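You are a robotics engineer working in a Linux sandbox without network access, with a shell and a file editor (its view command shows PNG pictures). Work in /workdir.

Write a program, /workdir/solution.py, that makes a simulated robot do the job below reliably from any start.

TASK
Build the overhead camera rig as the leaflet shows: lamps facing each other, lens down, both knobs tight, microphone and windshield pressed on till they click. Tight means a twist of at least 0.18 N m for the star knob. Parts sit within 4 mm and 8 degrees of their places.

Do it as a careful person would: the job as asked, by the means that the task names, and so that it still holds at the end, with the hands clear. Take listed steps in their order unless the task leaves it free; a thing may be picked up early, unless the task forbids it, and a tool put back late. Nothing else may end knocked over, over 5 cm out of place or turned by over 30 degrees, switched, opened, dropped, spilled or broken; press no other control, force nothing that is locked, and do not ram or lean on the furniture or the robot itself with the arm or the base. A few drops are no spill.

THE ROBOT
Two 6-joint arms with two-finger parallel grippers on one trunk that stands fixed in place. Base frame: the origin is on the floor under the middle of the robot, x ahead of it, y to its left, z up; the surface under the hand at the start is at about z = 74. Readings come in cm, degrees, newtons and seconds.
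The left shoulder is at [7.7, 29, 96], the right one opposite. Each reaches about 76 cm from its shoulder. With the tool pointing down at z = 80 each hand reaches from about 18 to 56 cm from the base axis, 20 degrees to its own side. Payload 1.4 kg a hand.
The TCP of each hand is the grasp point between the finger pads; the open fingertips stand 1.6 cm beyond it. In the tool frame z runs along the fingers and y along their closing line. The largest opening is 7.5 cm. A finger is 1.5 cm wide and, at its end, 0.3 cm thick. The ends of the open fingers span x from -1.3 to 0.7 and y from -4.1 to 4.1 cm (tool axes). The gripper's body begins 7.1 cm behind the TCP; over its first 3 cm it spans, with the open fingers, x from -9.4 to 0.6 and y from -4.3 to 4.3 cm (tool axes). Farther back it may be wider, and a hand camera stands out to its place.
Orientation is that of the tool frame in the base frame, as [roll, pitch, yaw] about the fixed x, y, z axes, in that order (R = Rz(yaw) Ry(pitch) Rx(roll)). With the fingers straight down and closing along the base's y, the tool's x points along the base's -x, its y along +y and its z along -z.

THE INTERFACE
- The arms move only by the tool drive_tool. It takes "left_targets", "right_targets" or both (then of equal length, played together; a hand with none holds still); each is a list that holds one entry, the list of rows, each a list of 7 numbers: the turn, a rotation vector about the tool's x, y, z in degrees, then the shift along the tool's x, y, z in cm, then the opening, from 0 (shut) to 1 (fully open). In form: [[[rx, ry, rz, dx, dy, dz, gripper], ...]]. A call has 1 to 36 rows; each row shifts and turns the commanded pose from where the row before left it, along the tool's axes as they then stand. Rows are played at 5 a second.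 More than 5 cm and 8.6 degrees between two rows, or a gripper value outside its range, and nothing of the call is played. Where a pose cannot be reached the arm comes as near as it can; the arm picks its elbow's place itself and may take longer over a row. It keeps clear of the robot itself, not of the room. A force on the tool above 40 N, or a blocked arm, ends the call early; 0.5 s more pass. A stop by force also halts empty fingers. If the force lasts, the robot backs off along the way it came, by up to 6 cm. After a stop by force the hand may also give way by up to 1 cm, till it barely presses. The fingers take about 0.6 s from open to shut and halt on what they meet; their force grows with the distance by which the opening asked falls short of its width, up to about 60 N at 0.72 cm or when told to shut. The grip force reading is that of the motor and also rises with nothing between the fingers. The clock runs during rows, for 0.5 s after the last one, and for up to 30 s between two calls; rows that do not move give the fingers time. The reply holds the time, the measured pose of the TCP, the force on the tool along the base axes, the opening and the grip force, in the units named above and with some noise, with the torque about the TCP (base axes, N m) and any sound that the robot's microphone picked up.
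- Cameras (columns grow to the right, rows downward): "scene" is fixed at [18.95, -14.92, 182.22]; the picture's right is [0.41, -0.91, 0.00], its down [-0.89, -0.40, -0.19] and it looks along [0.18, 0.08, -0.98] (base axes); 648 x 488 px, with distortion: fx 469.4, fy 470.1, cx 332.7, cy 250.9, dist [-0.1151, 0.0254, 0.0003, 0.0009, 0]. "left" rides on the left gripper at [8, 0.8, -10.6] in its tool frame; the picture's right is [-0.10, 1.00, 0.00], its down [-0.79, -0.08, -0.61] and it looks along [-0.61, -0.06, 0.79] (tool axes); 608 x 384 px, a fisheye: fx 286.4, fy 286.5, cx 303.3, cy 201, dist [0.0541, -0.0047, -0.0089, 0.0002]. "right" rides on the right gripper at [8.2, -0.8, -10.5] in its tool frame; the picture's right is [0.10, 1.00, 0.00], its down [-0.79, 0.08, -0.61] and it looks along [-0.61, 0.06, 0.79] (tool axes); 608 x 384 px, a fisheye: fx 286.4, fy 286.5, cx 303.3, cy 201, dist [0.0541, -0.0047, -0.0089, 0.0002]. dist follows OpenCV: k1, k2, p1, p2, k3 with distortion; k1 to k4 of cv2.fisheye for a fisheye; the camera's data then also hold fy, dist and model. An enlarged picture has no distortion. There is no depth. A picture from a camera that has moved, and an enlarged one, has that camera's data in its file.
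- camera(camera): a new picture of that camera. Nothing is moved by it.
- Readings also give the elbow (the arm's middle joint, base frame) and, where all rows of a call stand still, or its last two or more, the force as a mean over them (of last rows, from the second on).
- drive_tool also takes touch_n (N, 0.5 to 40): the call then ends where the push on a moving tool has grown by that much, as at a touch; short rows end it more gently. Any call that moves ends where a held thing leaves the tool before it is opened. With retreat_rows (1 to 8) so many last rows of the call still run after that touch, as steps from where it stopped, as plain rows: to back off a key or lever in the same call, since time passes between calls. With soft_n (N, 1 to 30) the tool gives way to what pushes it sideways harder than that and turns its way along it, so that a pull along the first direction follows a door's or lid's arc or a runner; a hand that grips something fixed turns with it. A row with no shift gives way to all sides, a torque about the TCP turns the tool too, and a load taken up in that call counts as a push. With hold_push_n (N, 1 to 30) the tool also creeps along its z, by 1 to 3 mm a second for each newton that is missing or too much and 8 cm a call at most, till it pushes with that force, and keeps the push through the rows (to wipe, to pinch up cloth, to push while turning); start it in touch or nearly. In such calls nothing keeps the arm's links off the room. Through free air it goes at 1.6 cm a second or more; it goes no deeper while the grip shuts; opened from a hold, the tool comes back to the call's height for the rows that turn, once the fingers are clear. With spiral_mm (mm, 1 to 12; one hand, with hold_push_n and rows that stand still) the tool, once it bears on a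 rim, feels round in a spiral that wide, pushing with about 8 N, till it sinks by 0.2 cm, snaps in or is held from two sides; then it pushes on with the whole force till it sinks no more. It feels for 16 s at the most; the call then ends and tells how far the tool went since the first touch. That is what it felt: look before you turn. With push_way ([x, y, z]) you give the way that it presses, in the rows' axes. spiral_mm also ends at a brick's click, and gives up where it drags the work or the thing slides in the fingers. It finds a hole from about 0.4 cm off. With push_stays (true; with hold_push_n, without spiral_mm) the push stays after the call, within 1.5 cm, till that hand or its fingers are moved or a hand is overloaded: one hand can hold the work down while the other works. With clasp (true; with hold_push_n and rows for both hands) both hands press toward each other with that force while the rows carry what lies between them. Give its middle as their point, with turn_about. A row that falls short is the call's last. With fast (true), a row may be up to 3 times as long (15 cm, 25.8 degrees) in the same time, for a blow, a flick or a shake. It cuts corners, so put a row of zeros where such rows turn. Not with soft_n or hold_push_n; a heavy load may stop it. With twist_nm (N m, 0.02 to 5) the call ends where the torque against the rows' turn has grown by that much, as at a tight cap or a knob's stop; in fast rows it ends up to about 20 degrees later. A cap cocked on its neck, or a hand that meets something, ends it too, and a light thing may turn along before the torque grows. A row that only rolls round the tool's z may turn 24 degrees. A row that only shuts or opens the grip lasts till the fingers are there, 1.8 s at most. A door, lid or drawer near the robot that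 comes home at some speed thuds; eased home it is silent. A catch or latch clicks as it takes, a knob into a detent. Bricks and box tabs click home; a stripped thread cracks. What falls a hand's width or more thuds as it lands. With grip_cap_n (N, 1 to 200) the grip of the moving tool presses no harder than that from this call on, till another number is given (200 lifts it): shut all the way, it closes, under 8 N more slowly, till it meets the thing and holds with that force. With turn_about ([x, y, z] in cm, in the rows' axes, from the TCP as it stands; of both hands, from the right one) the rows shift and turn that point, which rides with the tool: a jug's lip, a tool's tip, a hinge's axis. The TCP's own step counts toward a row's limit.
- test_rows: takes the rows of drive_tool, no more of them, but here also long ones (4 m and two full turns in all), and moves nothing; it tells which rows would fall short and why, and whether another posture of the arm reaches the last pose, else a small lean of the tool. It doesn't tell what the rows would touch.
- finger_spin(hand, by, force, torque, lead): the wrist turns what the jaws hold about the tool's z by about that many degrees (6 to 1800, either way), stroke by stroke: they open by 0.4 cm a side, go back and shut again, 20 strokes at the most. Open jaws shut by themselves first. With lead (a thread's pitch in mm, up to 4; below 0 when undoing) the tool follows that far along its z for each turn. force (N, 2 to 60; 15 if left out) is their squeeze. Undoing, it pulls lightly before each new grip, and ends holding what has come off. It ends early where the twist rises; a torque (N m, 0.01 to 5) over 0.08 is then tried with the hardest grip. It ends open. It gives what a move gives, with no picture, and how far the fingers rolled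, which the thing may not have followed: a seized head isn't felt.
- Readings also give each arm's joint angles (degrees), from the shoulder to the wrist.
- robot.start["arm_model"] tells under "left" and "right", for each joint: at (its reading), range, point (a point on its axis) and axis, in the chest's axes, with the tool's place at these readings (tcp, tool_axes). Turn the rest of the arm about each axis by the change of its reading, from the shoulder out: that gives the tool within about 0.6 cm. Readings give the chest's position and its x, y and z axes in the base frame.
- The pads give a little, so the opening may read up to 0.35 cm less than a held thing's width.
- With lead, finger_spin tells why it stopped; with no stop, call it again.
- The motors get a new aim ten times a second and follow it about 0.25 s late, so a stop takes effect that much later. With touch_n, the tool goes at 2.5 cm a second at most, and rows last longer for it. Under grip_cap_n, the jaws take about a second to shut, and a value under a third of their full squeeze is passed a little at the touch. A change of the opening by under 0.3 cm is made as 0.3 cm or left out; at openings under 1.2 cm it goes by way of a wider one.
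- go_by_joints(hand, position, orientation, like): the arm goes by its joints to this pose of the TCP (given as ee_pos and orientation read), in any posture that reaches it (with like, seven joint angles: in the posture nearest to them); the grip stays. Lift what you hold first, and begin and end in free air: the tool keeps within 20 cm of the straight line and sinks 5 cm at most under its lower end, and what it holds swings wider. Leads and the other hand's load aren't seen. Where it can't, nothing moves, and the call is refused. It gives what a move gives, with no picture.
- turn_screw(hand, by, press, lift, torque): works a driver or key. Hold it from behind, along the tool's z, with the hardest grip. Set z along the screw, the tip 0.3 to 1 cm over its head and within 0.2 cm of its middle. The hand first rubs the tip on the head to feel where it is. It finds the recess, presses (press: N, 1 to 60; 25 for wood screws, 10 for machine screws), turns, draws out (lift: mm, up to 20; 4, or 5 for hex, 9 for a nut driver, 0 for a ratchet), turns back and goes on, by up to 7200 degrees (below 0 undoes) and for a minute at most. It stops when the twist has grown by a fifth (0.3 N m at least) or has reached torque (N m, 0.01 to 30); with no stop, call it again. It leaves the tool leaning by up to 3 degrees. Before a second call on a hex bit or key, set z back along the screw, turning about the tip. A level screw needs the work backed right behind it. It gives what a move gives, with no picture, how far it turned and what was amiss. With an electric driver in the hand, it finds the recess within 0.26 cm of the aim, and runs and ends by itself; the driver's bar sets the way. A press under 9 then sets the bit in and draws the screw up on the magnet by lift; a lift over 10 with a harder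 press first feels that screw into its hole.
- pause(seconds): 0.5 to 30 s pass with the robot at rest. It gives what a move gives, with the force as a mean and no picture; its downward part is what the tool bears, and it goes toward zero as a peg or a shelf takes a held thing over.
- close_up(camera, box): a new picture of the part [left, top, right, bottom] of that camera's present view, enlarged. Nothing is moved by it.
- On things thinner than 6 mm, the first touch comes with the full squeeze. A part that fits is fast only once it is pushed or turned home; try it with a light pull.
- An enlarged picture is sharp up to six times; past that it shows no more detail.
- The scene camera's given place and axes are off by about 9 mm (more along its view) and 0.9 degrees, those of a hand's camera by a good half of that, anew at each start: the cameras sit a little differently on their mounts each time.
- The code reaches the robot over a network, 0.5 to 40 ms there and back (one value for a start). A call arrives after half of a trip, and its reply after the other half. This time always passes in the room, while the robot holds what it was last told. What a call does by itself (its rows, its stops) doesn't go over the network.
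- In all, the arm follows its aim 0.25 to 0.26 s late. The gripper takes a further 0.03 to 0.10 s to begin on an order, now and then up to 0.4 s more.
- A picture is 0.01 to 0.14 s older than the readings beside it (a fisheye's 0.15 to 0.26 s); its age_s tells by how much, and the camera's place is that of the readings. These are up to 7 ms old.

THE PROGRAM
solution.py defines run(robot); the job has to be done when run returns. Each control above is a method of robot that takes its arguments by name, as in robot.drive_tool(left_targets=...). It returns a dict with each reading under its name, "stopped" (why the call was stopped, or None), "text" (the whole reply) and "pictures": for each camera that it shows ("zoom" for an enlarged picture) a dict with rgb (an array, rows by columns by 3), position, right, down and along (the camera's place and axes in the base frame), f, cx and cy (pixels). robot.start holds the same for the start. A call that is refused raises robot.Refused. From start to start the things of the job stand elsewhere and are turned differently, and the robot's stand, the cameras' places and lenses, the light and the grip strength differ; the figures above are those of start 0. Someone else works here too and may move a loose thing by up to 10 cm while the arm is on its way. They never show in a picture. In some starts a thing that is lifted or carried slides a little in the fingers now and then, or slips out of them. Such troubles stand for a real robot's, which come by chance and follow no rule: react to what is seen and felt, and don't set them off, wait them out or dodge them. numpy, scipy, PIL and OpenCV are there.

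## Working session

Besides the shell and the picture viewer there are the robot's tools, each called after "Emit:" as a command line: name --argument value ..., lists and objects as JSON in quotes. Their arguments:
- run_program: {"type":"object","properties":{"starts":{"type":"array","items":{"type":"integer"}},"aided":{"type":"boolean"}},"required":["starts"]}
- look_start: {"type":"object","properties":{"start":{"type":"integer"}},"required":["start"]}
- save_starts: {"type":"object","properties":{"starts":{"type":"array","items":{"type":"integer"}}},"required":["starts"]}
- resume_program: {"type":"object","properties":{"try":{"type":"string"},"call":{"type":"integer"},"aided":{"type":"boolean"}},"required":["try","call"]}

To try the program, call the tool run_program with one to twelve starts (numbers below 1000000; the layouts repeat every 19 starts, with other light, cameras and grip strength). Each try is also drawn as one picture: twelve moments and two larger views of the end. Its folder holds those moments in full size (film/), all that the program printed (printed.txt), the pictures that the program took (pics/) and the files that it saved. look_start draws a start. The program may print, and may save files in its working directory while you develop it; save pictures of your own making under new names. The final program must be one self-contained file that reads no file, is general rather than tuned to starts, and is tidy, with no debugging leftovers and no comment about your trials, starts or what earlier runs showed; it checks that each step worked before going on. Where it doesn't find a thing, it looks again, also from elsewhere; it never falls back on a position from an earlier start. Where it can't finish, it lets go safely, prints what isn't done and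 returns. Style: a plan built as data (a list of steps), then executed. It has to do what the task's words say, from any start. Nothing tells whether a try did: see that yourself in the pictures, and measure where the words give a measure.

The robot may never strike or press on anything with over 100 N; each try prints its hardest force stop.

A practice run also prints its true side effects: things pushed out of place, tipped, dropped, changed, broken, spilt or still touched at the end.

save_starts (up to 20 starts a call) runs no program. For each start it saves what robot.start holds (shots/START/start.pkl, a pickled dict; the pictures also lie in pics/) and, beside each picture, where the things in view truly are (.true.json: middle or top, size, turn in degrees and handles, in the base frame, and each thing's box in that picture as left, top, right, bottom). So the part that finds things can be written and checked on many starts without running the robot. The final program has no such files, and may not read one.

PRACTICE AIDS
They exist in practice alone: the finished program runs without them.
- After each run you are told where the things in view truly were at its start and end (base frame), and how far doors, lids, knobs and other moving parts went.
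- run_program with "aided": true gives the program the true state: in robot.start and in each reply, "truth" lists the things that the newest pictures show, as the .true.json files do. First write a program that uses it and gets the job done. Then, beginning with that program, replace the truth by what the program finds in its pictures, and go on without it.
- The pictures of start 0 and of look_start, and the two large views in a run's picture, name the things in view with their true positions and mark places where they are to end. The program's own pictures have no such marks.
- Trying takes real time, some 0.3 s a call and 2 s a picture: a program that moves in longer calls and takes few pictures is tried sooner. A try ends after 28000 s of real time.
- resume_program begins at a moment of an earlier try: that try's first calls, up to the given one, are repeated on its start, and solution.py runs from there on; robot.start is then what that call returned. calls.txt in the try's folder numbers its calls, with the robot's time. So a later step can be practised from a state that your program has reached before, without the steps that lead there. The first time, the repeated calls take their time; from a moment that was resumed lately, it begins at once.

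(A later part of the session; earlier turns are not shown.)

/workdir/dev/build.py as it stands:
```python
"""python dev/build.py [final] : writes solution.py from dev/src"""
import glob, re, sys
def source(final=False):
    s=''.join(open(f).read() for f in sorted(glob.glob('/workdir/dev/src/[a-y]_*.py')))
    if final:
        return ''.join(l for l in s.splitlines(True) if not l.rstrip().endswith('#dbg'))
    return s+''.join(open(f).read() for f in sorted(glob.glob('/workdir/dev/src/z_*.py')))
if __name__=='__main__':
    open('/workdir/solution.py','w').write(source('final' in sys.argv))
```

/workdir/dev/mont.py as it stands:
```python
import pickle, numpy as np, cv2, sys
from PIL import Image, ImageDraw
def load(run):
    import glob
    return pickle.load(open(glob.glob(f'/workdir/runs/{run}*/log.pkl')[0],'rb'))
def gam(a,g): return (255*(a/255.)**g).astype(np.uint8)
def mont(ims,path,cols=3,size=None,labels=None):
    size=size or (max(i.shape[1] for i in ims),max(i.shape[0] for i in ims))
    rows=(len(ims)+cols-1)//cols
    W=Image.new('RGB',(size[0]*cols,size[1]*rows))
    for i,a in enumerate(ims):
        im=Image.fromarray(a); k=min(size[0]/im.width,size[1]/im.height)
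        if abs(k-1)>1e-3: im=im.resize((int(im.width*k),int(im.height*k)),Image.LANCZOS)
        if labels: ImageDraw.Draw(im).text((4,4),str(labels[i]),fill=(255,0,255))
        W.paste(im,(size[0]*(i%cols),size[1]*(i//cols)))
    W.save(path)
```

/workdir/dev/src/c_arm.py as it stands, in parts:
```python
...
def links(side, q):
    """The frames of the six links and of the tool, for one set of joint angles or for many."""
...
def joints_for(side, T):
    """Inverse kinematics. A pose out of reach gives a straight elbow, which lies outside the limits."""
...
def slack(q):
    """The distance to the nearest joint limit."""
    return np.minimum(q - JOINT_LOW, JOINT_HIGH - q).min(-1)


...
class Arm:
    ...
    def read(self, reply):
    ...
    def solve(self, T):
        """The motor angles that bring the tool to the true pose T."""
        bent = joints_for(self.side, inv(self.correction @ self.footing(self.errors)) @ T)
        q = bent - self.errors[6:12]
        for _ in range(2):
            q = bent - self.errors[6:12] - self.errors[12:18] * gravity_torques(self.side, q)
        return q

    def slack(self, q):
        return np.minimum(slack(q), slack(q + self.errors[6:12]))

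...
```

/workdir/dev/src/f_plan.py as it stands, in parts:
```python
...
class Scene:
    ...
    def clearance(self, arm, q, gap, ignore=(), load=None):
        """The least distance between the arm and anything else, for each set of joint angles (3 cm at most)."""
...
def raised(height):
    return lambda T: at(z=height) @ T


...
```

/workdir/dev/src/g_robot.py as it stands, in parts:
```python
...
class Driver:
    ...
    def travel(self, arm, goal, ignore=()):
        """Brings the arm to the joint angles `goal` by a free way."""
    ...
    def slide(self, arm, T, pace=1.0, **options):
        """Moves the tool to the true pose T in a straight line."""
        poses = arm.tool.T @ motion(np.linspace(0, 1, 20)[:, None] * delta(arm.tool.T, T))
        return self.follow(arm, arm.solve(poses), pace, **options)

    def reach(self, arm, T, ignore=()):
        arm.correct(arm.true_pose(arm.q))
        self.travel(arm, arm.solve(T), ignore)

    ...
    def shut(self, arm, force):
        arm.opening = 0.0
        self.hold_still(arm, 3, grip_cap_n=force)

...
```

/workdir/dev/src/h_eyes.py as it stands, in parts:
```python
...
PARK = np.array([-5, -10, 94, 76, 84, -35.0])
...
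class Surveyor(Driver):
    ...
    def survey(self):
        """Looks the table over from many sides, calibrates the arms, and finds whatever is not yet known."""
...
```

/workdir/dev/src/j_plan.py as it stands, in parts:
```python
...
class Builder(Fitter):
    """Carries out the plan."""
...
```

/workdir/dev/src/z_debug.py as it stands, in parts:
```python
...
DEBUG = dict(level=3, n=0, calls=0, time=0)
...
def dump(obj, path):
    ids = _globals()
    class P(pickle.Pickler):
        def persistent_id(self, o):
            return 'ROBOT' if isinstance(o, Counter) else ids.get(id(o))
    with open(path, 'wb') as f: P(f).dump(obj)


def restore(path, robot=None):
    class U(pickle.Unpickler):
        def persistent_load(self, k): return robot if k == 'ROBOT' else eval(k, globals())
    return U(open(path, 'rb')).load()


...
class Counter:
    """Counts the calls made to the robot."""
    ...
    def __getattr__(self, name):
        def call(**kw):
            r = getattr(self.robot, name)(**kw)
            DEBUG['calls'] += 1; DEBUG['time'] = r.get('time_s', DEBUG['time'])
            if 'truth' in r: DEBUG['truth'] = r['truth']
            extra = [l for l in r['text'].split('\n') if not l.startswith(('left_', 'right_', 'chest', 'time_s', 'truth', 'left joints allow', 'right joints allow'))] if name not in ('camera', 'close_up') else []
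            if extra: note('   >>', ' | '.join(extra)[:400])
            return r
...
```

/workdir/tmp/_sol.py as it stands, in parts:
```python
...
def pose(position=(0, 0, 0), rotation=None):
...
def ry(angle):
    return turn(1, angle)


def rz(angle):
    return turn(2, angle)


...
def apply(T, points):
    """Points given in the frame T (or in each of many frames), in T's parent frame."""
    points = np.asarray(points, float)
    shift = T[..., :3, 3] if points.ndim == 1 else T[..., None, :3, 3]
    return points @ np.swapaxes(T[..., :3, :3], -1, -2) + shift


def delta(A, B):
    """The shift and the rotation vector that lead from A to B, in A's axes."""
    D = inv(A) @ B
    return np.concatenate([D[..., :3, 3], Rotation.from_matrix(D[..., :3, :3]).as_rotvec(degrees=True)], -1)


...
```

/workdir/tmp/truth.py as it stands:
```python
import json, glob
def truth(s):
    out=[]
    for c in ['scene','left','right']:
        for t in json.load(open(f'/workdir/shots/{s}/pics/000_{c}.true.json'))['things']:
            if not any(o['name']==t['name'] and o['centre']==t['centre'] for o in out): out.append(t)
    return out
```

```bash
cd /workdir && cat > dev/lg <<'E'
#!/bin/bash
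# dev/lg RUN [extra grep -v pattern]
grep -v -E "score|trials|settle|stops so far: [0-9]+, the hardest at [0-9]+ N$|checkpoint${2:+|$2}" /workdir/runs/$1/log.txt | cut -c1-${W:-200}
E
chmod +x dev/lg; dev/lg 010_start20 | tail -22; echo; W=150 dev/lg 010_start22 "measure|line up" | tail -n +4
```

```text
[48 33s] left 7 [ 0.36  0.15  0.16 -0.39 -0.89 -0.12  0.32  0.36 -0.42 -0.68  0.31  1.91  0.    0.07  0.07  0.23  0.65 -0.   -0.48  0.56 -0.26  0.08  0.17  0.14] [0.15 0.09 0.05 0.2  0.15 0.31]
[48 33s] right 7 [-0.36 -0.15  0.25 -0.01 -0.15 -0.22 -0.6  -0.4  -0.19 -1.81 -1.85  1.19  0.    0.05  0.07  0.23  0.66 -0.    0.55 -0.07 -0.21 -0.26 -0.11 -0.28] [0.11 0.07 0.05 0.1  0.19 0.22]
[48 33s] rig [46.69 -6.16] -0.35
[48 33s] post block [47.88 25.17] 0.44
[48 33s] filter block [ 53.  -33.5] 0.36
[48 33s] cradle [ 62.06 -26.4 ] 0.54
[48 33s] windshield [ 43.29 -35.61] 0.29
[48 33s] cross bar [ 29.09 -11.79] 0.59
[48 33s] lamp [30.4  10.03] 0.58
[48 33s] lamp [ 35.87 -33.98] 0.55
[48 33s] camera [60.82 16.55] 0.45
[48 33s] microphone None 0
[48 33s] star knob [33.27 25.16] 0.59
[48 33s] star knob [36.24 31.53] 0.51
[48 33s] blue filter [ 53.6  -30.25] 0.84
[48 33s] orange filter [ 52.47 -36.79] 0.8
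[48 33s] post [47.24 28.39] 0.82
[48 33s] post [48.4  21.91] 0.77
[48 33s] == microphone
[92 84s] microphone None 0
[92 84s] MISHAP the microphone is not found

[47 33s] post block [56.84 25.98] 0.41
[47 33s] filter block [ 56.4  -23.35] 0.33
[47 33s] cradle [ 39.77 -24.09] 0.44
[47 33s] windshield [ 58.19 -34.81] 0.58
[47 33s] cross bar [30.22 -2.21] 0.64
[47 33s] lamp [ 37.1  -31.89] 0.62
[47 33s] lamp [37.77 26.76] 0.41
[47 33s] camera [51.95 38.42] 0.64
[47 33s] microphone [61.92 -9.5 ] 0.45
[47 33s] star knob [27.79 29.46] 0.49
[47 33s] star knob [44.51 29.14] 0.28
[47 33s] blue filter [ 55.28 -20.34] 0.84
[47 33s] orange filter [ 57.69 -26.55] 0.78
[47 33s] post [57.86 29.09] 0.83
[47 33s] post [55.89 22.8 ] 0.83
[47 33s] == microphone
[51 55s]    leg right 4.62 width 1.4 lean 42.03 55.0 hold [1.1  0.   5.48] via None
[59 65s]    shut 1.25 for 1.4
[60 67s]    best pose 1.87
[99 105s]    pushed [-0.41 -0.28  0.56 -1.32  2.21 -0.16] [-5.2 -5.5  5.3]
[100 123s]    >> the right tool went since the first touch: [0.04, 0.17, -0.02]
[100 123s]    spiral [-0.96 -1.04  0.51 -7.95  8.79 -1.06] [-2.7 -1.  11. ]
[101 126s]    pressed [-0.82 -1.23  0.64 -5.71 11.19  0.23] [-8.6 -1.5 29.2]
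[105 129s]    seated False [-0.82 -1.23  0.64 -5.71 11.19  0.23]
[105 129s] == windshield
[110 136s]    leg right 10.34 width 3.0 lean 0.01 90.0 hold [0.5 0.  1.6] via [46.79  0.11 77.15]
[119 147s]    shut 2.86 for 3.0
[120 149s]    best pose 1.59
[132 166s]    leg right 5.22 width 3.0 lean 50.06 40.0 hold [0.39 0.   1.91] via None
[142 179s]    shut 2.74 for 3.0
[143 180s]    best pose 2.74
[182 220s]    pushed [ 0.24  0.35 -1.15 -0.52  0.15 -0.05] [1.9 3.4 0. ]
[183 223s]    pressed [ 0.71 -0.41 -1.21  2.26  5.65  4.24] [-9.   3.  22.1]
[187 226s]    seated False [ 0.71 -0.41 -1.21  2.26  5.65  4.24]
[187 226s] == right lamp
[192 233s]    leg right 1.29 width 5.0 lean 0.18 0.0 hold [-0.  -0.1  6.7] via None
[198 242s]    shut 4.94 for 5.0
[199 244s]    best pose 0.41
[243 288s]    pushed [ 0.38  0.25  1.33  0.5  -1.11 -0.21] [1.  0.3 6.5]
[244 305s]    >> the right tool went since the first touch: [0.09, 0.04, 0.0]
[244 305s]    spiral [ 0.49  0.15  1.28 -0.11 -0.96  0.59] [-0.4  2.7  9.4]
[245 309s]    pressed [ 0.49  0.16  1.24 -0.11 -0.96  0.59] [ 0.2  2.5 12.8]
[249 311s]    seated True [ 0.65  0.17  1.28 -0.36 -0.24  1.09]
[249 311s] == left lamp
[253 316s]    leg left 2.5 width 5.0 lean 10.14 10.0 hold [ 0.   -0.17  6.69] via None
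[260 324s]    shut 4.93 for 5.0
[261 326s]    best pose 1.4
[300 364s]    pushed [-0.42  0.12  1.1   0.73  0.55  0.5 ] [-1.8  2.2  7.4]
[301 368s]    pressed [-0.41  0.26  1.01  1.63  0.3   0.65] [-2.7  2.9 13.4]
[305 371s]    seated False [-0.41  0.26  1.01  1.63  0.3   0.65]
[305 371s] == blue filter
[309 375s]    leg right 3.12 width 0.3 lean 5.52 5.0 hold [-0.03  0.    5.9 ] via None
[319 389s]    shut 0.24 for 0.3
[321 392s]    best pose 1.4
[362 433s]    pushed [-0.98 -0.15  1.04  0.33  1.1   0.13] [-1.8 -0.7  3.3]
[363 437s]    pressed [-1.58 -0.2  -0.86  0.25  2.39  0.15] [-1.3 -0.1  1.7]
[365 439s]    >> heard: thud
[367 439s]    seated False [-1.58 -0.2  -0.86  0.25  2.39  0.15]
[367 439s] == orange filter
[370 442s]    leg right 3.99 width 0.3 lean 34.8 35.0 hold [-0.23  0.    5.9 ] via None
[380 454s]    shut 0.23 for 0.3
[381 456s]    best pose 1.9
[413 490s]    pushed [-0.16 -0.12 -2.33  0.58  0.01  0.23] [-4.5 -7.2 -1.4]
[417 492s]    seated False [-0.16 -0.12 -2.33  0.58  0.01  0.23]
[417 492s] == right post
[421 497s]    leg left 3.2 width 2 lean 44.75 45.0 hold [-0.86  0.    7.78] via None
[428 506s]    shut 1.92 for 2
[429 507s]    best pose 1.21
[447 528s]    pushed [ 0.05  0.01  0.35 -0.9  -0.08  0.01] [ 3.4 -2.7  3.3]
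[448 531s]    pressed [ 0.07 -0.02  0.1  -1.7  -0.62 -0.24] [-7.7  7.2  9.9]
[452 534s]    seated True [-0.02 -0.04  0.01 -1.03  0.   -0.23]
[452 534s] == left post
[456 539s]    leg left 2.26 width 2 lean 19.87 20.0 hold [-0.45  0.   10.38] via None
[457 540s] MISHAP there is no free way for the arm
```

View /workdir/runs/010_start22/film.png

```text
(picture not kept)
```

```bash
cd /workdir && dev/lg 010_start22 | head -3; dev/lg 010_start22 | sed -n '/== microphone/,/== windshield/p'; ls runs/010_start22/s0*.jpg | head -30 | xargs -n1 basename | tr '\n' ' '
```

```text
[47 33s] left 6 [-0.55  0.44  0.25  0.16 -0.03  1.22 -3.4  -0.32  0.52  3.53 -4.34  3.27  0.    0.07  0.07  0.27  0.8   0.   -0.02  0.02 -0.22  0.24  0.26  0.06] [0.08 0.07 0.04 0.1  0.17 0.08]
[47 33s] right 7 [ 0.55 -0.44  0.18  0.26 -0.91  0.97  2.68  0.53 -0.8  -1.46  0.48  3.79  0.    0.06  0.07  0.26  0.48 -0.   -0.02 -0.28  0.25  0.06  0.16 -0.1 ] [0.14 0.08 0.13 0.11 0.17 0.25]
[47 33s] rig [45.75  1.1 ] 3.44
[47 33s] == microphone
[51 55s]    measure microphone [0.76] moved [ 0.02 -0.33 -0.13 -0.47 -0.03 -0.07] left [ 0.02  0.01  0.04 -0.07  0.06 -0.  ] right [-0.    0.   -0.04  0.01 -0.05 -0.01]
[51 55s]    leg right 4.62 width 1.4 lean 42.03 55.0 hold [1.1  0.   5.48] via None
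[55 60s]    measure microphone [0.79] moved [-0.01 -0.07  0.07 -0.02 -0.13 -0.  ] left [ 0.01  0.01  0.   -0.04  0.01 -0.08] right [-0.03  0.    0.01  0.06 -0.35  0.1 ]
[59 65s]    shut 1.25 for 1.4
[60 67s]    best pose 1.87
[63 72s]    measure microphone [0.75 0.88] moved [ 0.2  -0.   -0.06  0.42  0.49 -0.06] left [-0.07 -0.01  0.02  0.17  0.1   0.15] right [-0.27  0.26  0.33 -0.46 -0.09 -0.18]
[63 72s]    line up 2.3 [-0.13  0.05  0.43 -0.12  0.32 -0.6 ]
[70 79s]    measure microphone [0.69 0.76] moved [-0.    0.   -0.   -0.03 -0.01 -0.06] left [ 0.   -0.   -0.03 -0.02 -0.02  0.04] right [ 0.02  0.03 -0.04  0.09  0.06 -0.03]
[70 79s]    line up 0.35 [ 0.03  0.06 -0.11 -0.18 -0.04 -0.08]
[77 85s]    measure microphone [0.69 0.76] moved [-0.01 -0.01 -0.01 -0.01  0.03 -0.03] left [-0.04 -0.03  0.03 -0.01  0.06 -0.02] right [ 0.    0.01  0.   -0.06 -0.03  0.04]
[77 85s]    line up 0.35 [ 0.01  0.16 -0.17  0.58  0.07  0.36]
[84 90s]    measure microphone [0.71 0.77] moved [-0.    0.   -0.01  0.02 -0.01 -0.07] left [ 0.02  0.02 -0.05 -0.   -0.03  0.01] right [-0.02 -0.01  0.    0.05 -0.03 -0.05]
[84 90s]    line up 0.35 [ 0.05  0.12 -0.08  0.44 -0.09 -0.09]
[91 96s]    measure microphone [0.71 0.74] moved [ 0.   -0.    0.01 -0.01  0.02 -0.07] left [ 0.   -0.   -0.01 -0.01  0.01 -0.01] right [ 0.03  0.   -0.01 -0.02  0.05  0.04]
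[91 96s]    line up 0.35 [ 0.04  0.05 -0.13 -0.02  0.12  0.16]
[98 102s]    measure microphone [0.71 0.77] moved [ 0.01  0.    0.    0.03 -0.03 -0.04] left [-0.   -0.   -0.01 -0.01  0.01 -0.01] right [-0.03  0.02 -0.01  0.07 -0.03 -0.06]
[98 102s]    line up 0.35 [ 0.03  0.   -0.14 -0.03 -0.04  0.19]
[99 105s]    pushed [-0.41 -0.28  0.56 -1.32  2.21 -0.16] [-5.2 -5.5  5.3]
[100 123s]    >> the right tool went since the first touch: [0.04, 0.17, -0.02]
[100 123s]    spiral [-0.96 -1.04  0.51 -7.95  8.79 -1.06] [-2.7 -1.  11. ]
[101 126s]    pressed [-0.82 -1.23  0.64 -5.71 11.19  0.23] [-8.6 -1.5 29.2]
[105 129s]    measure microphone [0.08 0.45] moved [ 0.23 -0.18 -0.06 -0.26 -0.2   0.19] left [-0.04  0.02  0.04  0.08  0.06 -0.04] right [ 0.19 -0.41  0.15  0.14  0.82  0.23]
[105 129s]    seated False [-0.82 -1.23  0.64 -5.71 11.19  0.23]
[105 129s] == windshield
s0051_microphone.jpg s0055_microphone.jpg s0063_microphone.jpg s0070_microphone.jpg s0077_microphone.jpg s0084_microphone.jpg s0091_microphone.jpg s0098_microphone.jpg s0105_microphone.jpg s0110_windshield.jpg s0115_windshield.jpg s0123_windshield.jpg s0132_windshield.jpg s0136_windshield.jpg s0146_windshield.jpg s0153_windshield.jpg s0157_windshield.jpg s0162_windshield.jpg s0169_windshield.jpg s0176_windshield.jpg s0187_windshield.jpg s0192_lamp.jpg s0196_lamp.jpg s0202_lamp.jpg s0209_lamp.jpg s0216_lamp.jpg s0223_lamp.jpg s0230_lamp.jpg s0237_lamp.jpg s0249_lamp.jpg 
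```

```bash
cd /workdir && cat > dev/sn.py <<'E'
"""python dev/sn.py RUN n1 n2 ... [-w width] : stacks the snapshots into tmp/sn.png"""
import sys, glob, cv2, numpy as np
a=sys.argv[1:]; run=a.pop(0); W=1400; cols=1
if '-c' in a: i=a.index('-c'); cols=int(a[i+1]); del a[i:i+2]
if '-w' in a: i=a.index('-w'); W=int(a[i+1]); del a[i:i+2]
ims=[]
for n in a:
    r=run
    if ':' in n: r,n=n.split(':')
    for f in glob.glob(f'/workdir/runs/{r}/s{int(n):04d}_*.jpg'):
        im=cv2.imread(f); w=W//cols; k=min(1.4,w/im.shape[1]); im=cv2.resize(im,None,fx=k,fy=k,interpolation=cv2.INTER_AREA)[:,:w]
        cv2.putText(im,n,(3,14),0,.5,(0,255,255),1); ims.append(im)
w=max(i.shape[1] for i in ims)
rows=[ims[i:i+cols] for i in range(0,len(ims),cols)]
out=[]
for r in rows:
    h=max(i.shape[0] for i in r)
    row=np.hstack([np.pad(i,[(0,h-i.shape[0]),(0,w-i.shape[1]),(0,0)]) for i in r]); out.append(np.pad(row,[(0,0),(0,w*cols-row.shape[1]),(0,0)]))
cv2.imwrite('/workdir/tmp/sn.png',np.vstack(out))
E
python dev/sn.py 010_start22 98 237 010_start26:115 010_start26:121 -c 2 -w 1500
```

```text
(no output)
```

View /workdir/tmp/sn.png

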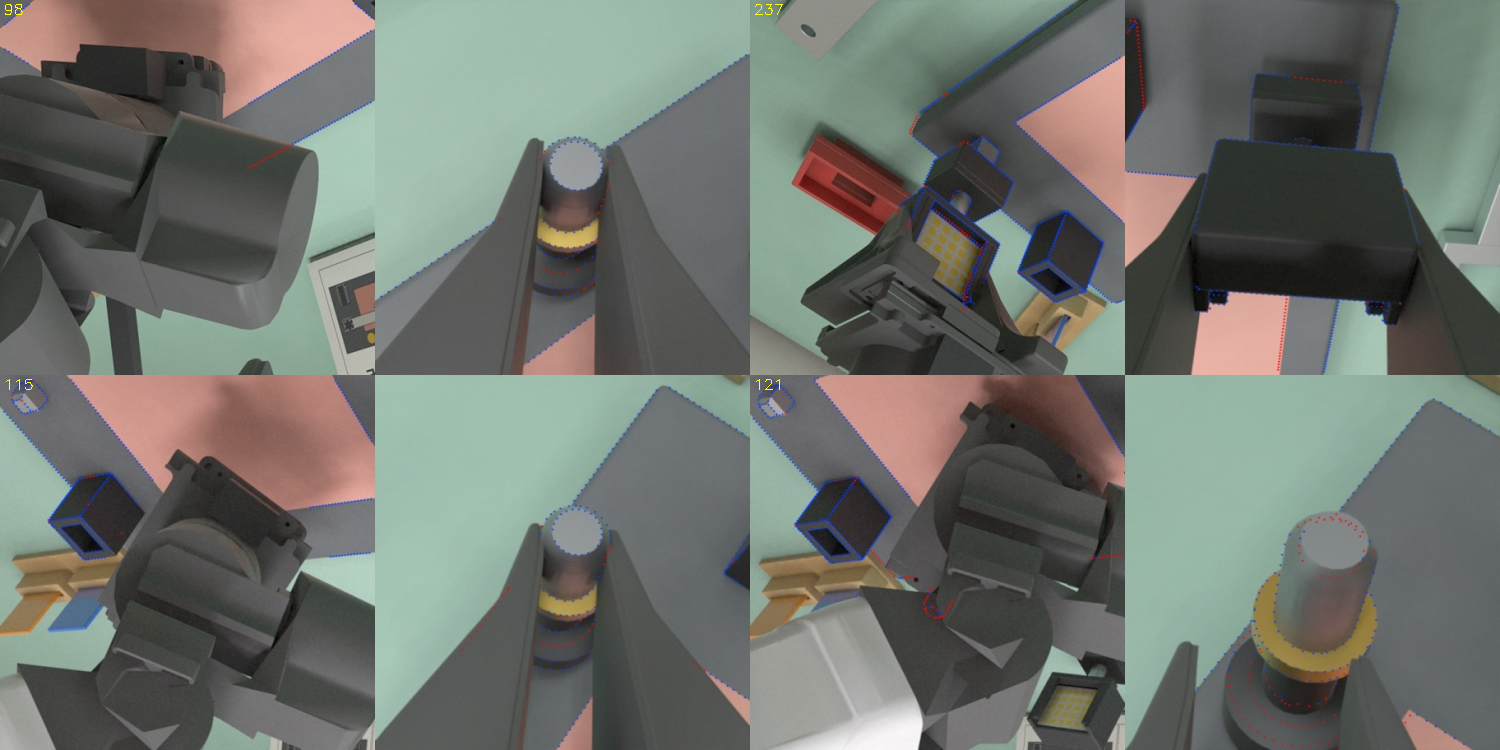

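```bash
cd /workdir && cp dev/src/y_exp.py tmp/y_run1.py && python - <<'E'
p='dev/src/z_debug.py'
s=open(p).read()
s=s.replace("'right joints allow'))]","'right joints allow', 'stops so far'))]")
open(p,'w').write(s)
E
cat > dev/src/y_exp.py <<'E'


def run(robot):
    b = Builder(Counter(robot))
    rec = []
    cmd = {a.name: a.reading.copy() for a in b.arms}
    def play(arm, poses, tag='', **options):
        steps = delta(np.concatenate([[cmd[arm.name]], poses[:-1]]), poses)
        rows = np.c_[steps[:, 3:], steps[:, :3], np.full(len(steps), arm.opening)]
        for some in np.array_split(rows, (len(rows) + 35) // 36):
            reply = b.robot.drive_tool(**{arm.name + '_targets': [some.tolist()]}, **options)
            for each in b.arms: each.read(reply)
        cmd[arm.name] = poses[-1]
        rec.append((DEBUG.get('tag', ''), arm.name, poses[-1], arm.reading, {k: v for k, v in reply.items() if k != 'pictures'}))
        pickle.dump(rec, open('rec.pkl', 'wb'))
        return reply
    b.play = play
    b.survey()
    for arm in b.arms:
        for lean in (0, 45):
            DEBUG['tag'] = 'move'
            b.shut(arm, 20)
            spot = apply(b.rig.T, [-.5, 0, 1.66 + 1.6 + 1.5])
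            bearing = np.degrees(np.arctan2(spot[1] - 30 * arm.side, spot[0] - 6))
            T = pose(spot) @ rz(bearing) @ ry(180 - lean)
            b.reach(arm, raised(4)(T))
            b.slide(arm, T)
            q0 = arm.solve(T)
            DEBUG['tag'] = f'stair{lean}'
            if lean == 0:
                for k in list(range(1, 7)) + list(range(5, -7, -1)) + list(range(-5, 7)):
                    play(arm, np.array([links(arm.side, q0 + k * np.array([.06, .06, -.06, .15, .25, .25]))[-1]] * 3))
            DEBUG['tag'] = f'press{lean}'
            z = 0
            while z < 6 and arm.force[2] < 24:
                z += .4
                play(arm, np.array([links(arm.side, arm.solve(raised(-z)(T)))[-1]] * 3))
            for _ in range(3):
                play(arm, np.array([cmd[arm.name]] * 10))
            while z > 0:
                z -= .8
                play(arm, np.array([links(arm.side, arm.solve(raised(-z)(T)))[-1]] * 3))
            DEBUG['tag'] = 'move'
            b.slide(arm, raised(4)(T))
        b.travel(arm, PARK)
E
python dev/build.py
```

```text
(no output)
```

Emit:
run_program --starts '[39,41]'

```text
start 39: the program crashed; ended at 57 s after 52 calls; force stops 0; side effects: none; picture: runs/011_start39/film.png
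truly, at the start (base frame, cm): square post middle [46.8, 28.6, 83.0], turned -80.0 degrees; video lamp middle [29.9, 10.1, 78.0], turned 59.0 degrees; orange filter middle [52.2, -36.5, 77.5], turned -99.0 degrees; square post middle [48.0, 22.1, 83.0], turned -80.0 degrees; video lamp middle [35.8, -33.8, 78.0], turned 171.0 degrees; blue filter middle [53.3, -29.9, 77.5], turned -99.0 degrees; cross bar middle [28.8, -11.7, 74.5], turned 107.0 degrees; camera cradle middle [62.0, -26.1, 75.2], turned -170.0 degrees; little camera middle [60.5, 16.8, 75.9], turned 9.0 degrees; star knob middle [32.8, 25.3, 75.0], turned 110.0 degrees; star knob middle [35.7, 31.7, 75.0], turned -144.0 degrees; microphone middle [28.7, -34.7, 75.1], turned 74.0 degrees; windshield middle [42.6, -36.6, 75.5], turned -9.0 degrees; post block middle [47.4, 25.3, 75.4], turned -80.0 degrees; rig base middle [46.5, -6.0, 76.7], turned -90.0 degrees; filter block middle [52.9, -33.2, 75.1], turned -99.0 degrees
truly, at the end (base frame, cm): square post middle [46.8, 28.6, 83.0], turned -80.0 degrees; video lamp middle [29.9, 10.1, 78.0], turned 59.0 degrees; orange filter middle [52.2, -36.5, 77.5], turned -99.0 degrees; square post middle [48.0, 22.1, 83.0], turned -80.0 degrees; video lamp middle [35.8, -33.8, 78.0], turned 171.0 degrees; blue filter middle [53.3, -29.9, 77.5], turned -99.0 degrees; cross bar middle [28.8, -11.7, 74.5], turned 107.0 degrees; camera cradle middle [62.0, -26.1, 75.2], turned -170.0 degrees; little camera middle [60.5, 16.8, 75.9], turned 9.0 degrees; star knob middle [32.8, 25.3, 75.0], turned 110.0 degrees; star knob middle [35.7, 31.7, 75.0], turned -144.0 degrees; microphone middle [28.7, -34.7, 75.1], turned 74.0 degrees; windshield middle [42.6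, -36.6, 75.5], turned -9.0 degrees; rig base middle [46.5, -6.0, 76.7], turned -90.0 degrees; post block middle [47.4, 25.3, 75.4], turned -80.0 degrees; filter block middle [52.9, -33.2, 75.1], turned -99.0 degrees
Traceback (most recent call last):
  File "solution.py", line 1688, in run
    b.reach(arm, raised(4)(T))
    ~~~~~~~^^^^^^^^^^^^^^^^^^^
  File "solution.py", line 1293, in reach
    self.travel(arm, arm.solve(T), ignore)
    ~~~~~~~~~~~^^^^^^^^^^^^^^^^^^^^^^^^^^^
  File "solution.py", line 1284, in travel
    raise Mishap('the arm does not get there')
<run_path>.Mishap: the arm does not get there

start 41: the program crashed; ended at 59 s after 50 calls; force stops 0; side effects: none; picture: runs/011_start41/film.png
truly, at the start (base frame, cm): square post middle [60.2, 26.3, 83.0], turned -111.0 degrees; video lamp middle [40.0, 25.1, 78.0], turned -140.0 degrees; orange filter middle [56.5, -29.3, 77.5], turned -72.0 degrees; square post middle [57.9, 20.2, 83.0], turned -111.0 degrees; video lamp middle [35.8, -33.3, 78.0], turned 31.0 degrees; blue filter middle [54.5, -23.0, 77.5], turned -72.0 degrees; cross bar middle [30.7, -3.3, 74.5], turned -88.0 degrees; camera cradle middle [38.9, -25.7, 75.2], turned -169.0 degrees; little camera middle [54.9, 36.0, 75.9], turned 44.0 degrees; star knob middle [30.2, 28.4, 75.0], turned -80.0 degrees; star knob middle [47.1, 26.9, 75.0], turned -112.0 degrees; microphone middle [59.5, -10.8, 75.1], turned 148.0 degrees; windshield middle [56.5, -39.6, 75.5], turned -92.0 degrees; rig base middle [46.5, -1.0, 76.7], turned -90.0 degrees; post block middle [59.1, 23.2, 75.4], turned -111.0 degrees; filter block middle [55.7, -26.1, 75.1], turned -72.0 degrees
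truly, at the end (base frame, cm): square post middle [60.2, 26.3, 83.0], turned -111.0 degrees; video lamp middle [40.0, 25.1, 78.0], turned -140.0 degrees; orange filter middle [56.5, -29.3, 77.5], turned -72.0 degrees; square post middle [57.9, 20.2, 83.0], turned -111.0 degrees; video lamp middle [35.8, -33.3, 78.0], turned 31.0 degrees; blue filter middle [54.5, -23.0, 77.5], turned -72.0 degrees; cross bar middle [30.7, -3.3, 74.5], turned -88.0 degrees; camera cradle middle [38.9, -25.7, 75.2], turned -169.0 degrees; little camera middle [54.9, 36.0, 75.9], turned 44.0 degrees; star knob middle [30.2, 28.4, 75.0], turned -80.0 degrees; star knob middle [47.1, 26.9, 75.0], turned -112.0 degrees; microphone middle [59.5, -10.8, 75.1], turned 148.0 degrees; windshield middle [56.5, -39.6, 75.5], turned -92.0 degrees; rig base middle [46.5, -1.0, 76.7], turned -90.0 degrees; post block middle [59.1, 23.2, 75.4], turned -111.0 degrees; filter block middle [55.7, -26.1, 75.1], turned -72.0 degrees
Traceback (most recent call last):
  File "solution.py", line 1688, in run
    b.reach(arm, raised(4)(T))
    ~~~~~~~^^^^^^^^^^^^^^^^^^^
  File "solution.py", line 1293, in reach
    self.travel(arm, arm.solve(T), ignore)
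    ~~~~~~~~~~~^^^^^^^^^^^^^^^^^^^^^^^^^^^
  File "solution.py", line 1284, in travel
    raise Mishap('the arm does not get there')
<run_path>.Mishap: the arm does not get there
```

```bash
cd /workdir && python - <<'E'
p='dev/src/y_exp.py'
s=open(p).read()
s=s.replace("for lean in (0, 45):","for lean in (0, 55):")
s=s.replace("[-.5, 0, 1.66 + 1.6 + 1.5]","[-.5, 3 * arm.side, 1.66 + 1.6 + 1.5]")
s=s.replace("            T = pose(spot) @ rz(bearing) @ ry(180 - lean)\n","            T = next(T for l in range(lean, 70, 3) if arm.slack(arm.solve(raised(4)(T := pose(spot) @ rz(bearing) @ ry(180 - l)))) > 5)\n")
open(p,'w').write(s)
E
python dev/build.py; cat > tmp/chk.py <<'E'
exec(open('/workdir/dev/lib.py').read())
b,_,_,_=restore('/workdir/runs/010_start22/cp_47.pkl')
for arm in b.arms:
  for lean in (0,55):
    spot = apply(b.rig.T, [-.5, 3 * arm.side, 1.66 + 1.6 + 1.5])
    bearing = np.degrees(np.arctan2(spot[1] - 30 * arm.side, spot[0] - 6))
    for l in range(lean,70,3):
        T = pose(spot) @ rz(bearing) @ ry(180 - l)
        if arm.slack(arm.solve(raised(4)(T)))>5: print(arm.name,l,arm.solve(T),b.scene.clearance(arm,arm.solve(T)[None],0)); break
E
OMP_NUM_THREADS=1 python tmp/chk.py
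```

```text
left 0 [38.27 69.79 37.59 67.41 94.23 -3.2 ] [1.5]
left 55 [ 38.31  35.18 126.1  -41.51  94.36  -3.08] [1.45]
right 3 [32.55 66.84 44.67 66.85 89.24 -3.03] [1.48]
right 55 [ 32.88  36.05 125.81 -35.52  90.22  -2.91] [0.96]
```

Emit:
run_program --starts '[41]'

```text
start 41: the program ran to its end; ended at 287 s after 229 calls; force stops 0; side effects: none; picture: runs/012_start41/film.png
truly, at the start (base frame, cm): square post middle [60.2, 26.3, 83.0], turned -111.0 degrees; video lamp middle [40.0, 25.1, 78.0], turned -140.0 degrees; orange filter middle [56.5, -29.3, 77.5], turned -72.0 degrees; square post middle [57.9, 20.2, 83.0], turned -111.0 degrees; video lamp middle [35.8, -33.3, 78.0], turned 31.0 degrees; blue filter middle [54.5, -23.0, 77.5], turned -72.0 degrees; cross bar middle [30.7, -3.3, 74.5], turned -88.0 degrees; camera cradle middle [38.9, -25.7, 75.2], turned -169.0 degrees; little camera middle [54.9, 36.0, 75.9], turned 44.0 degrees; star knob middle [30.2, 28.4, 75.0], turned -80.0 degrees; star knob middle [47.1, 26.9, 75.0], turned -112.0 degrees; microphone middle [59.5, -10.8, 75.1], turned 148.0 degrees; windshield middle [56.5, -39.6, 75.5], turned -92.0 degrees; rig base middle [46.5, -1.0, 76.7], turned -90.0 degrees; post block middle [59.1, 23.2, 75.4], turned -111.0 degrees; filter block middle [55.7, -26.1, 75.1], turned -72.0 degrees
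truly, at the end (base frame, cm): square post middle [60.2, 26.3, 83.0], turned -111.0 degrees; video lamp middle [40.0, 25.1, 78.0], turned -140.0 degrees; orange filter middle [56.5, -29.3, 77.5], turned -72.0 degrees; square post middle [57.9, 20.2, 83.0], turned -111.0 degrees; video lamp middle [35.8, -33.3, 78.0], turned 31.0 degrees; blue filter middle [54.5, -23.0, 77.5], turned -72.0 degrees; cross bar middle [30.7, -3.3, 74.5], turned -88.0 degrees; camera cradle middle [38.9, -25.7, 75.2], turned -169.0 degrees; little camera middle [54.9, 36.0, 75.9], turned 44.0 degrees; star knob middle [30.2, 28.4, 75.0], turned -80.0 degrees; star knob middle [47.1, 26.9, 75.0], turned -112.0 degrees; microphone middle [59.5, -10.8, 75.1], turned 148.0 degrees; windshield middle [56.5, -39.6, 75.5], turned -92.0 degrees; filter block middle [55.7, -26.1, 75.1], turned -72.0 degrees; white candle middle [53.0, 55.8, 78.7], turned -90.0 degrees; post block middle [59.1, 23.2, 75.4], turned -111.0 degrees
```

```bash
cd /workdir && cat > tmp/k1.py <<'E'
exec(open('/workdir/dev/lib.py').read())
import matplotlib; 
rec=pickle.load(open('/workdir/runs/012_start41/rec.pkl','rb'))
def jac(side,q):
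    T=links(side,q)[-1]; J=[]
    for j in range(6):
        d=delta(T,links(side,q+1e-3*np.eye(6)[j])[-1])*1e3
        J.append(np.r_[T[:3,:3]@d[:3]/100*180/np.pi,T[:3,:3]@d[3:]])
    return np.array(J).T
for tag,name,c,r,rep in rec:
    if name!='right' or tag in('','move'): continue
    side=1 if name=='left' else -1
    q=joints_for(side,r); qc=joints_for(side,c)
    W=np.r_[rep.get(name+'_mean force',rep[name+'_force']),rep[name+'_torque']]
    print(tag[:6],(qc-q),np.round(-jac(side,q).T@W,2),W[:3].round(1),((r-c)[:3,3]*10).round(1))
E
OMP_NUM_THREADS=1 python tmp/k1.py 2>&1 | sed 's/  */ /g'
```

```text
Traceback (most recent call last):
 File "/workdir/tmp/k1.py", line 2, in <module>
 import matplotlib;
 ^^^^^^^^^^^^^^^^^
ModuleNotFoundError: No module named 'matplotlib'
```

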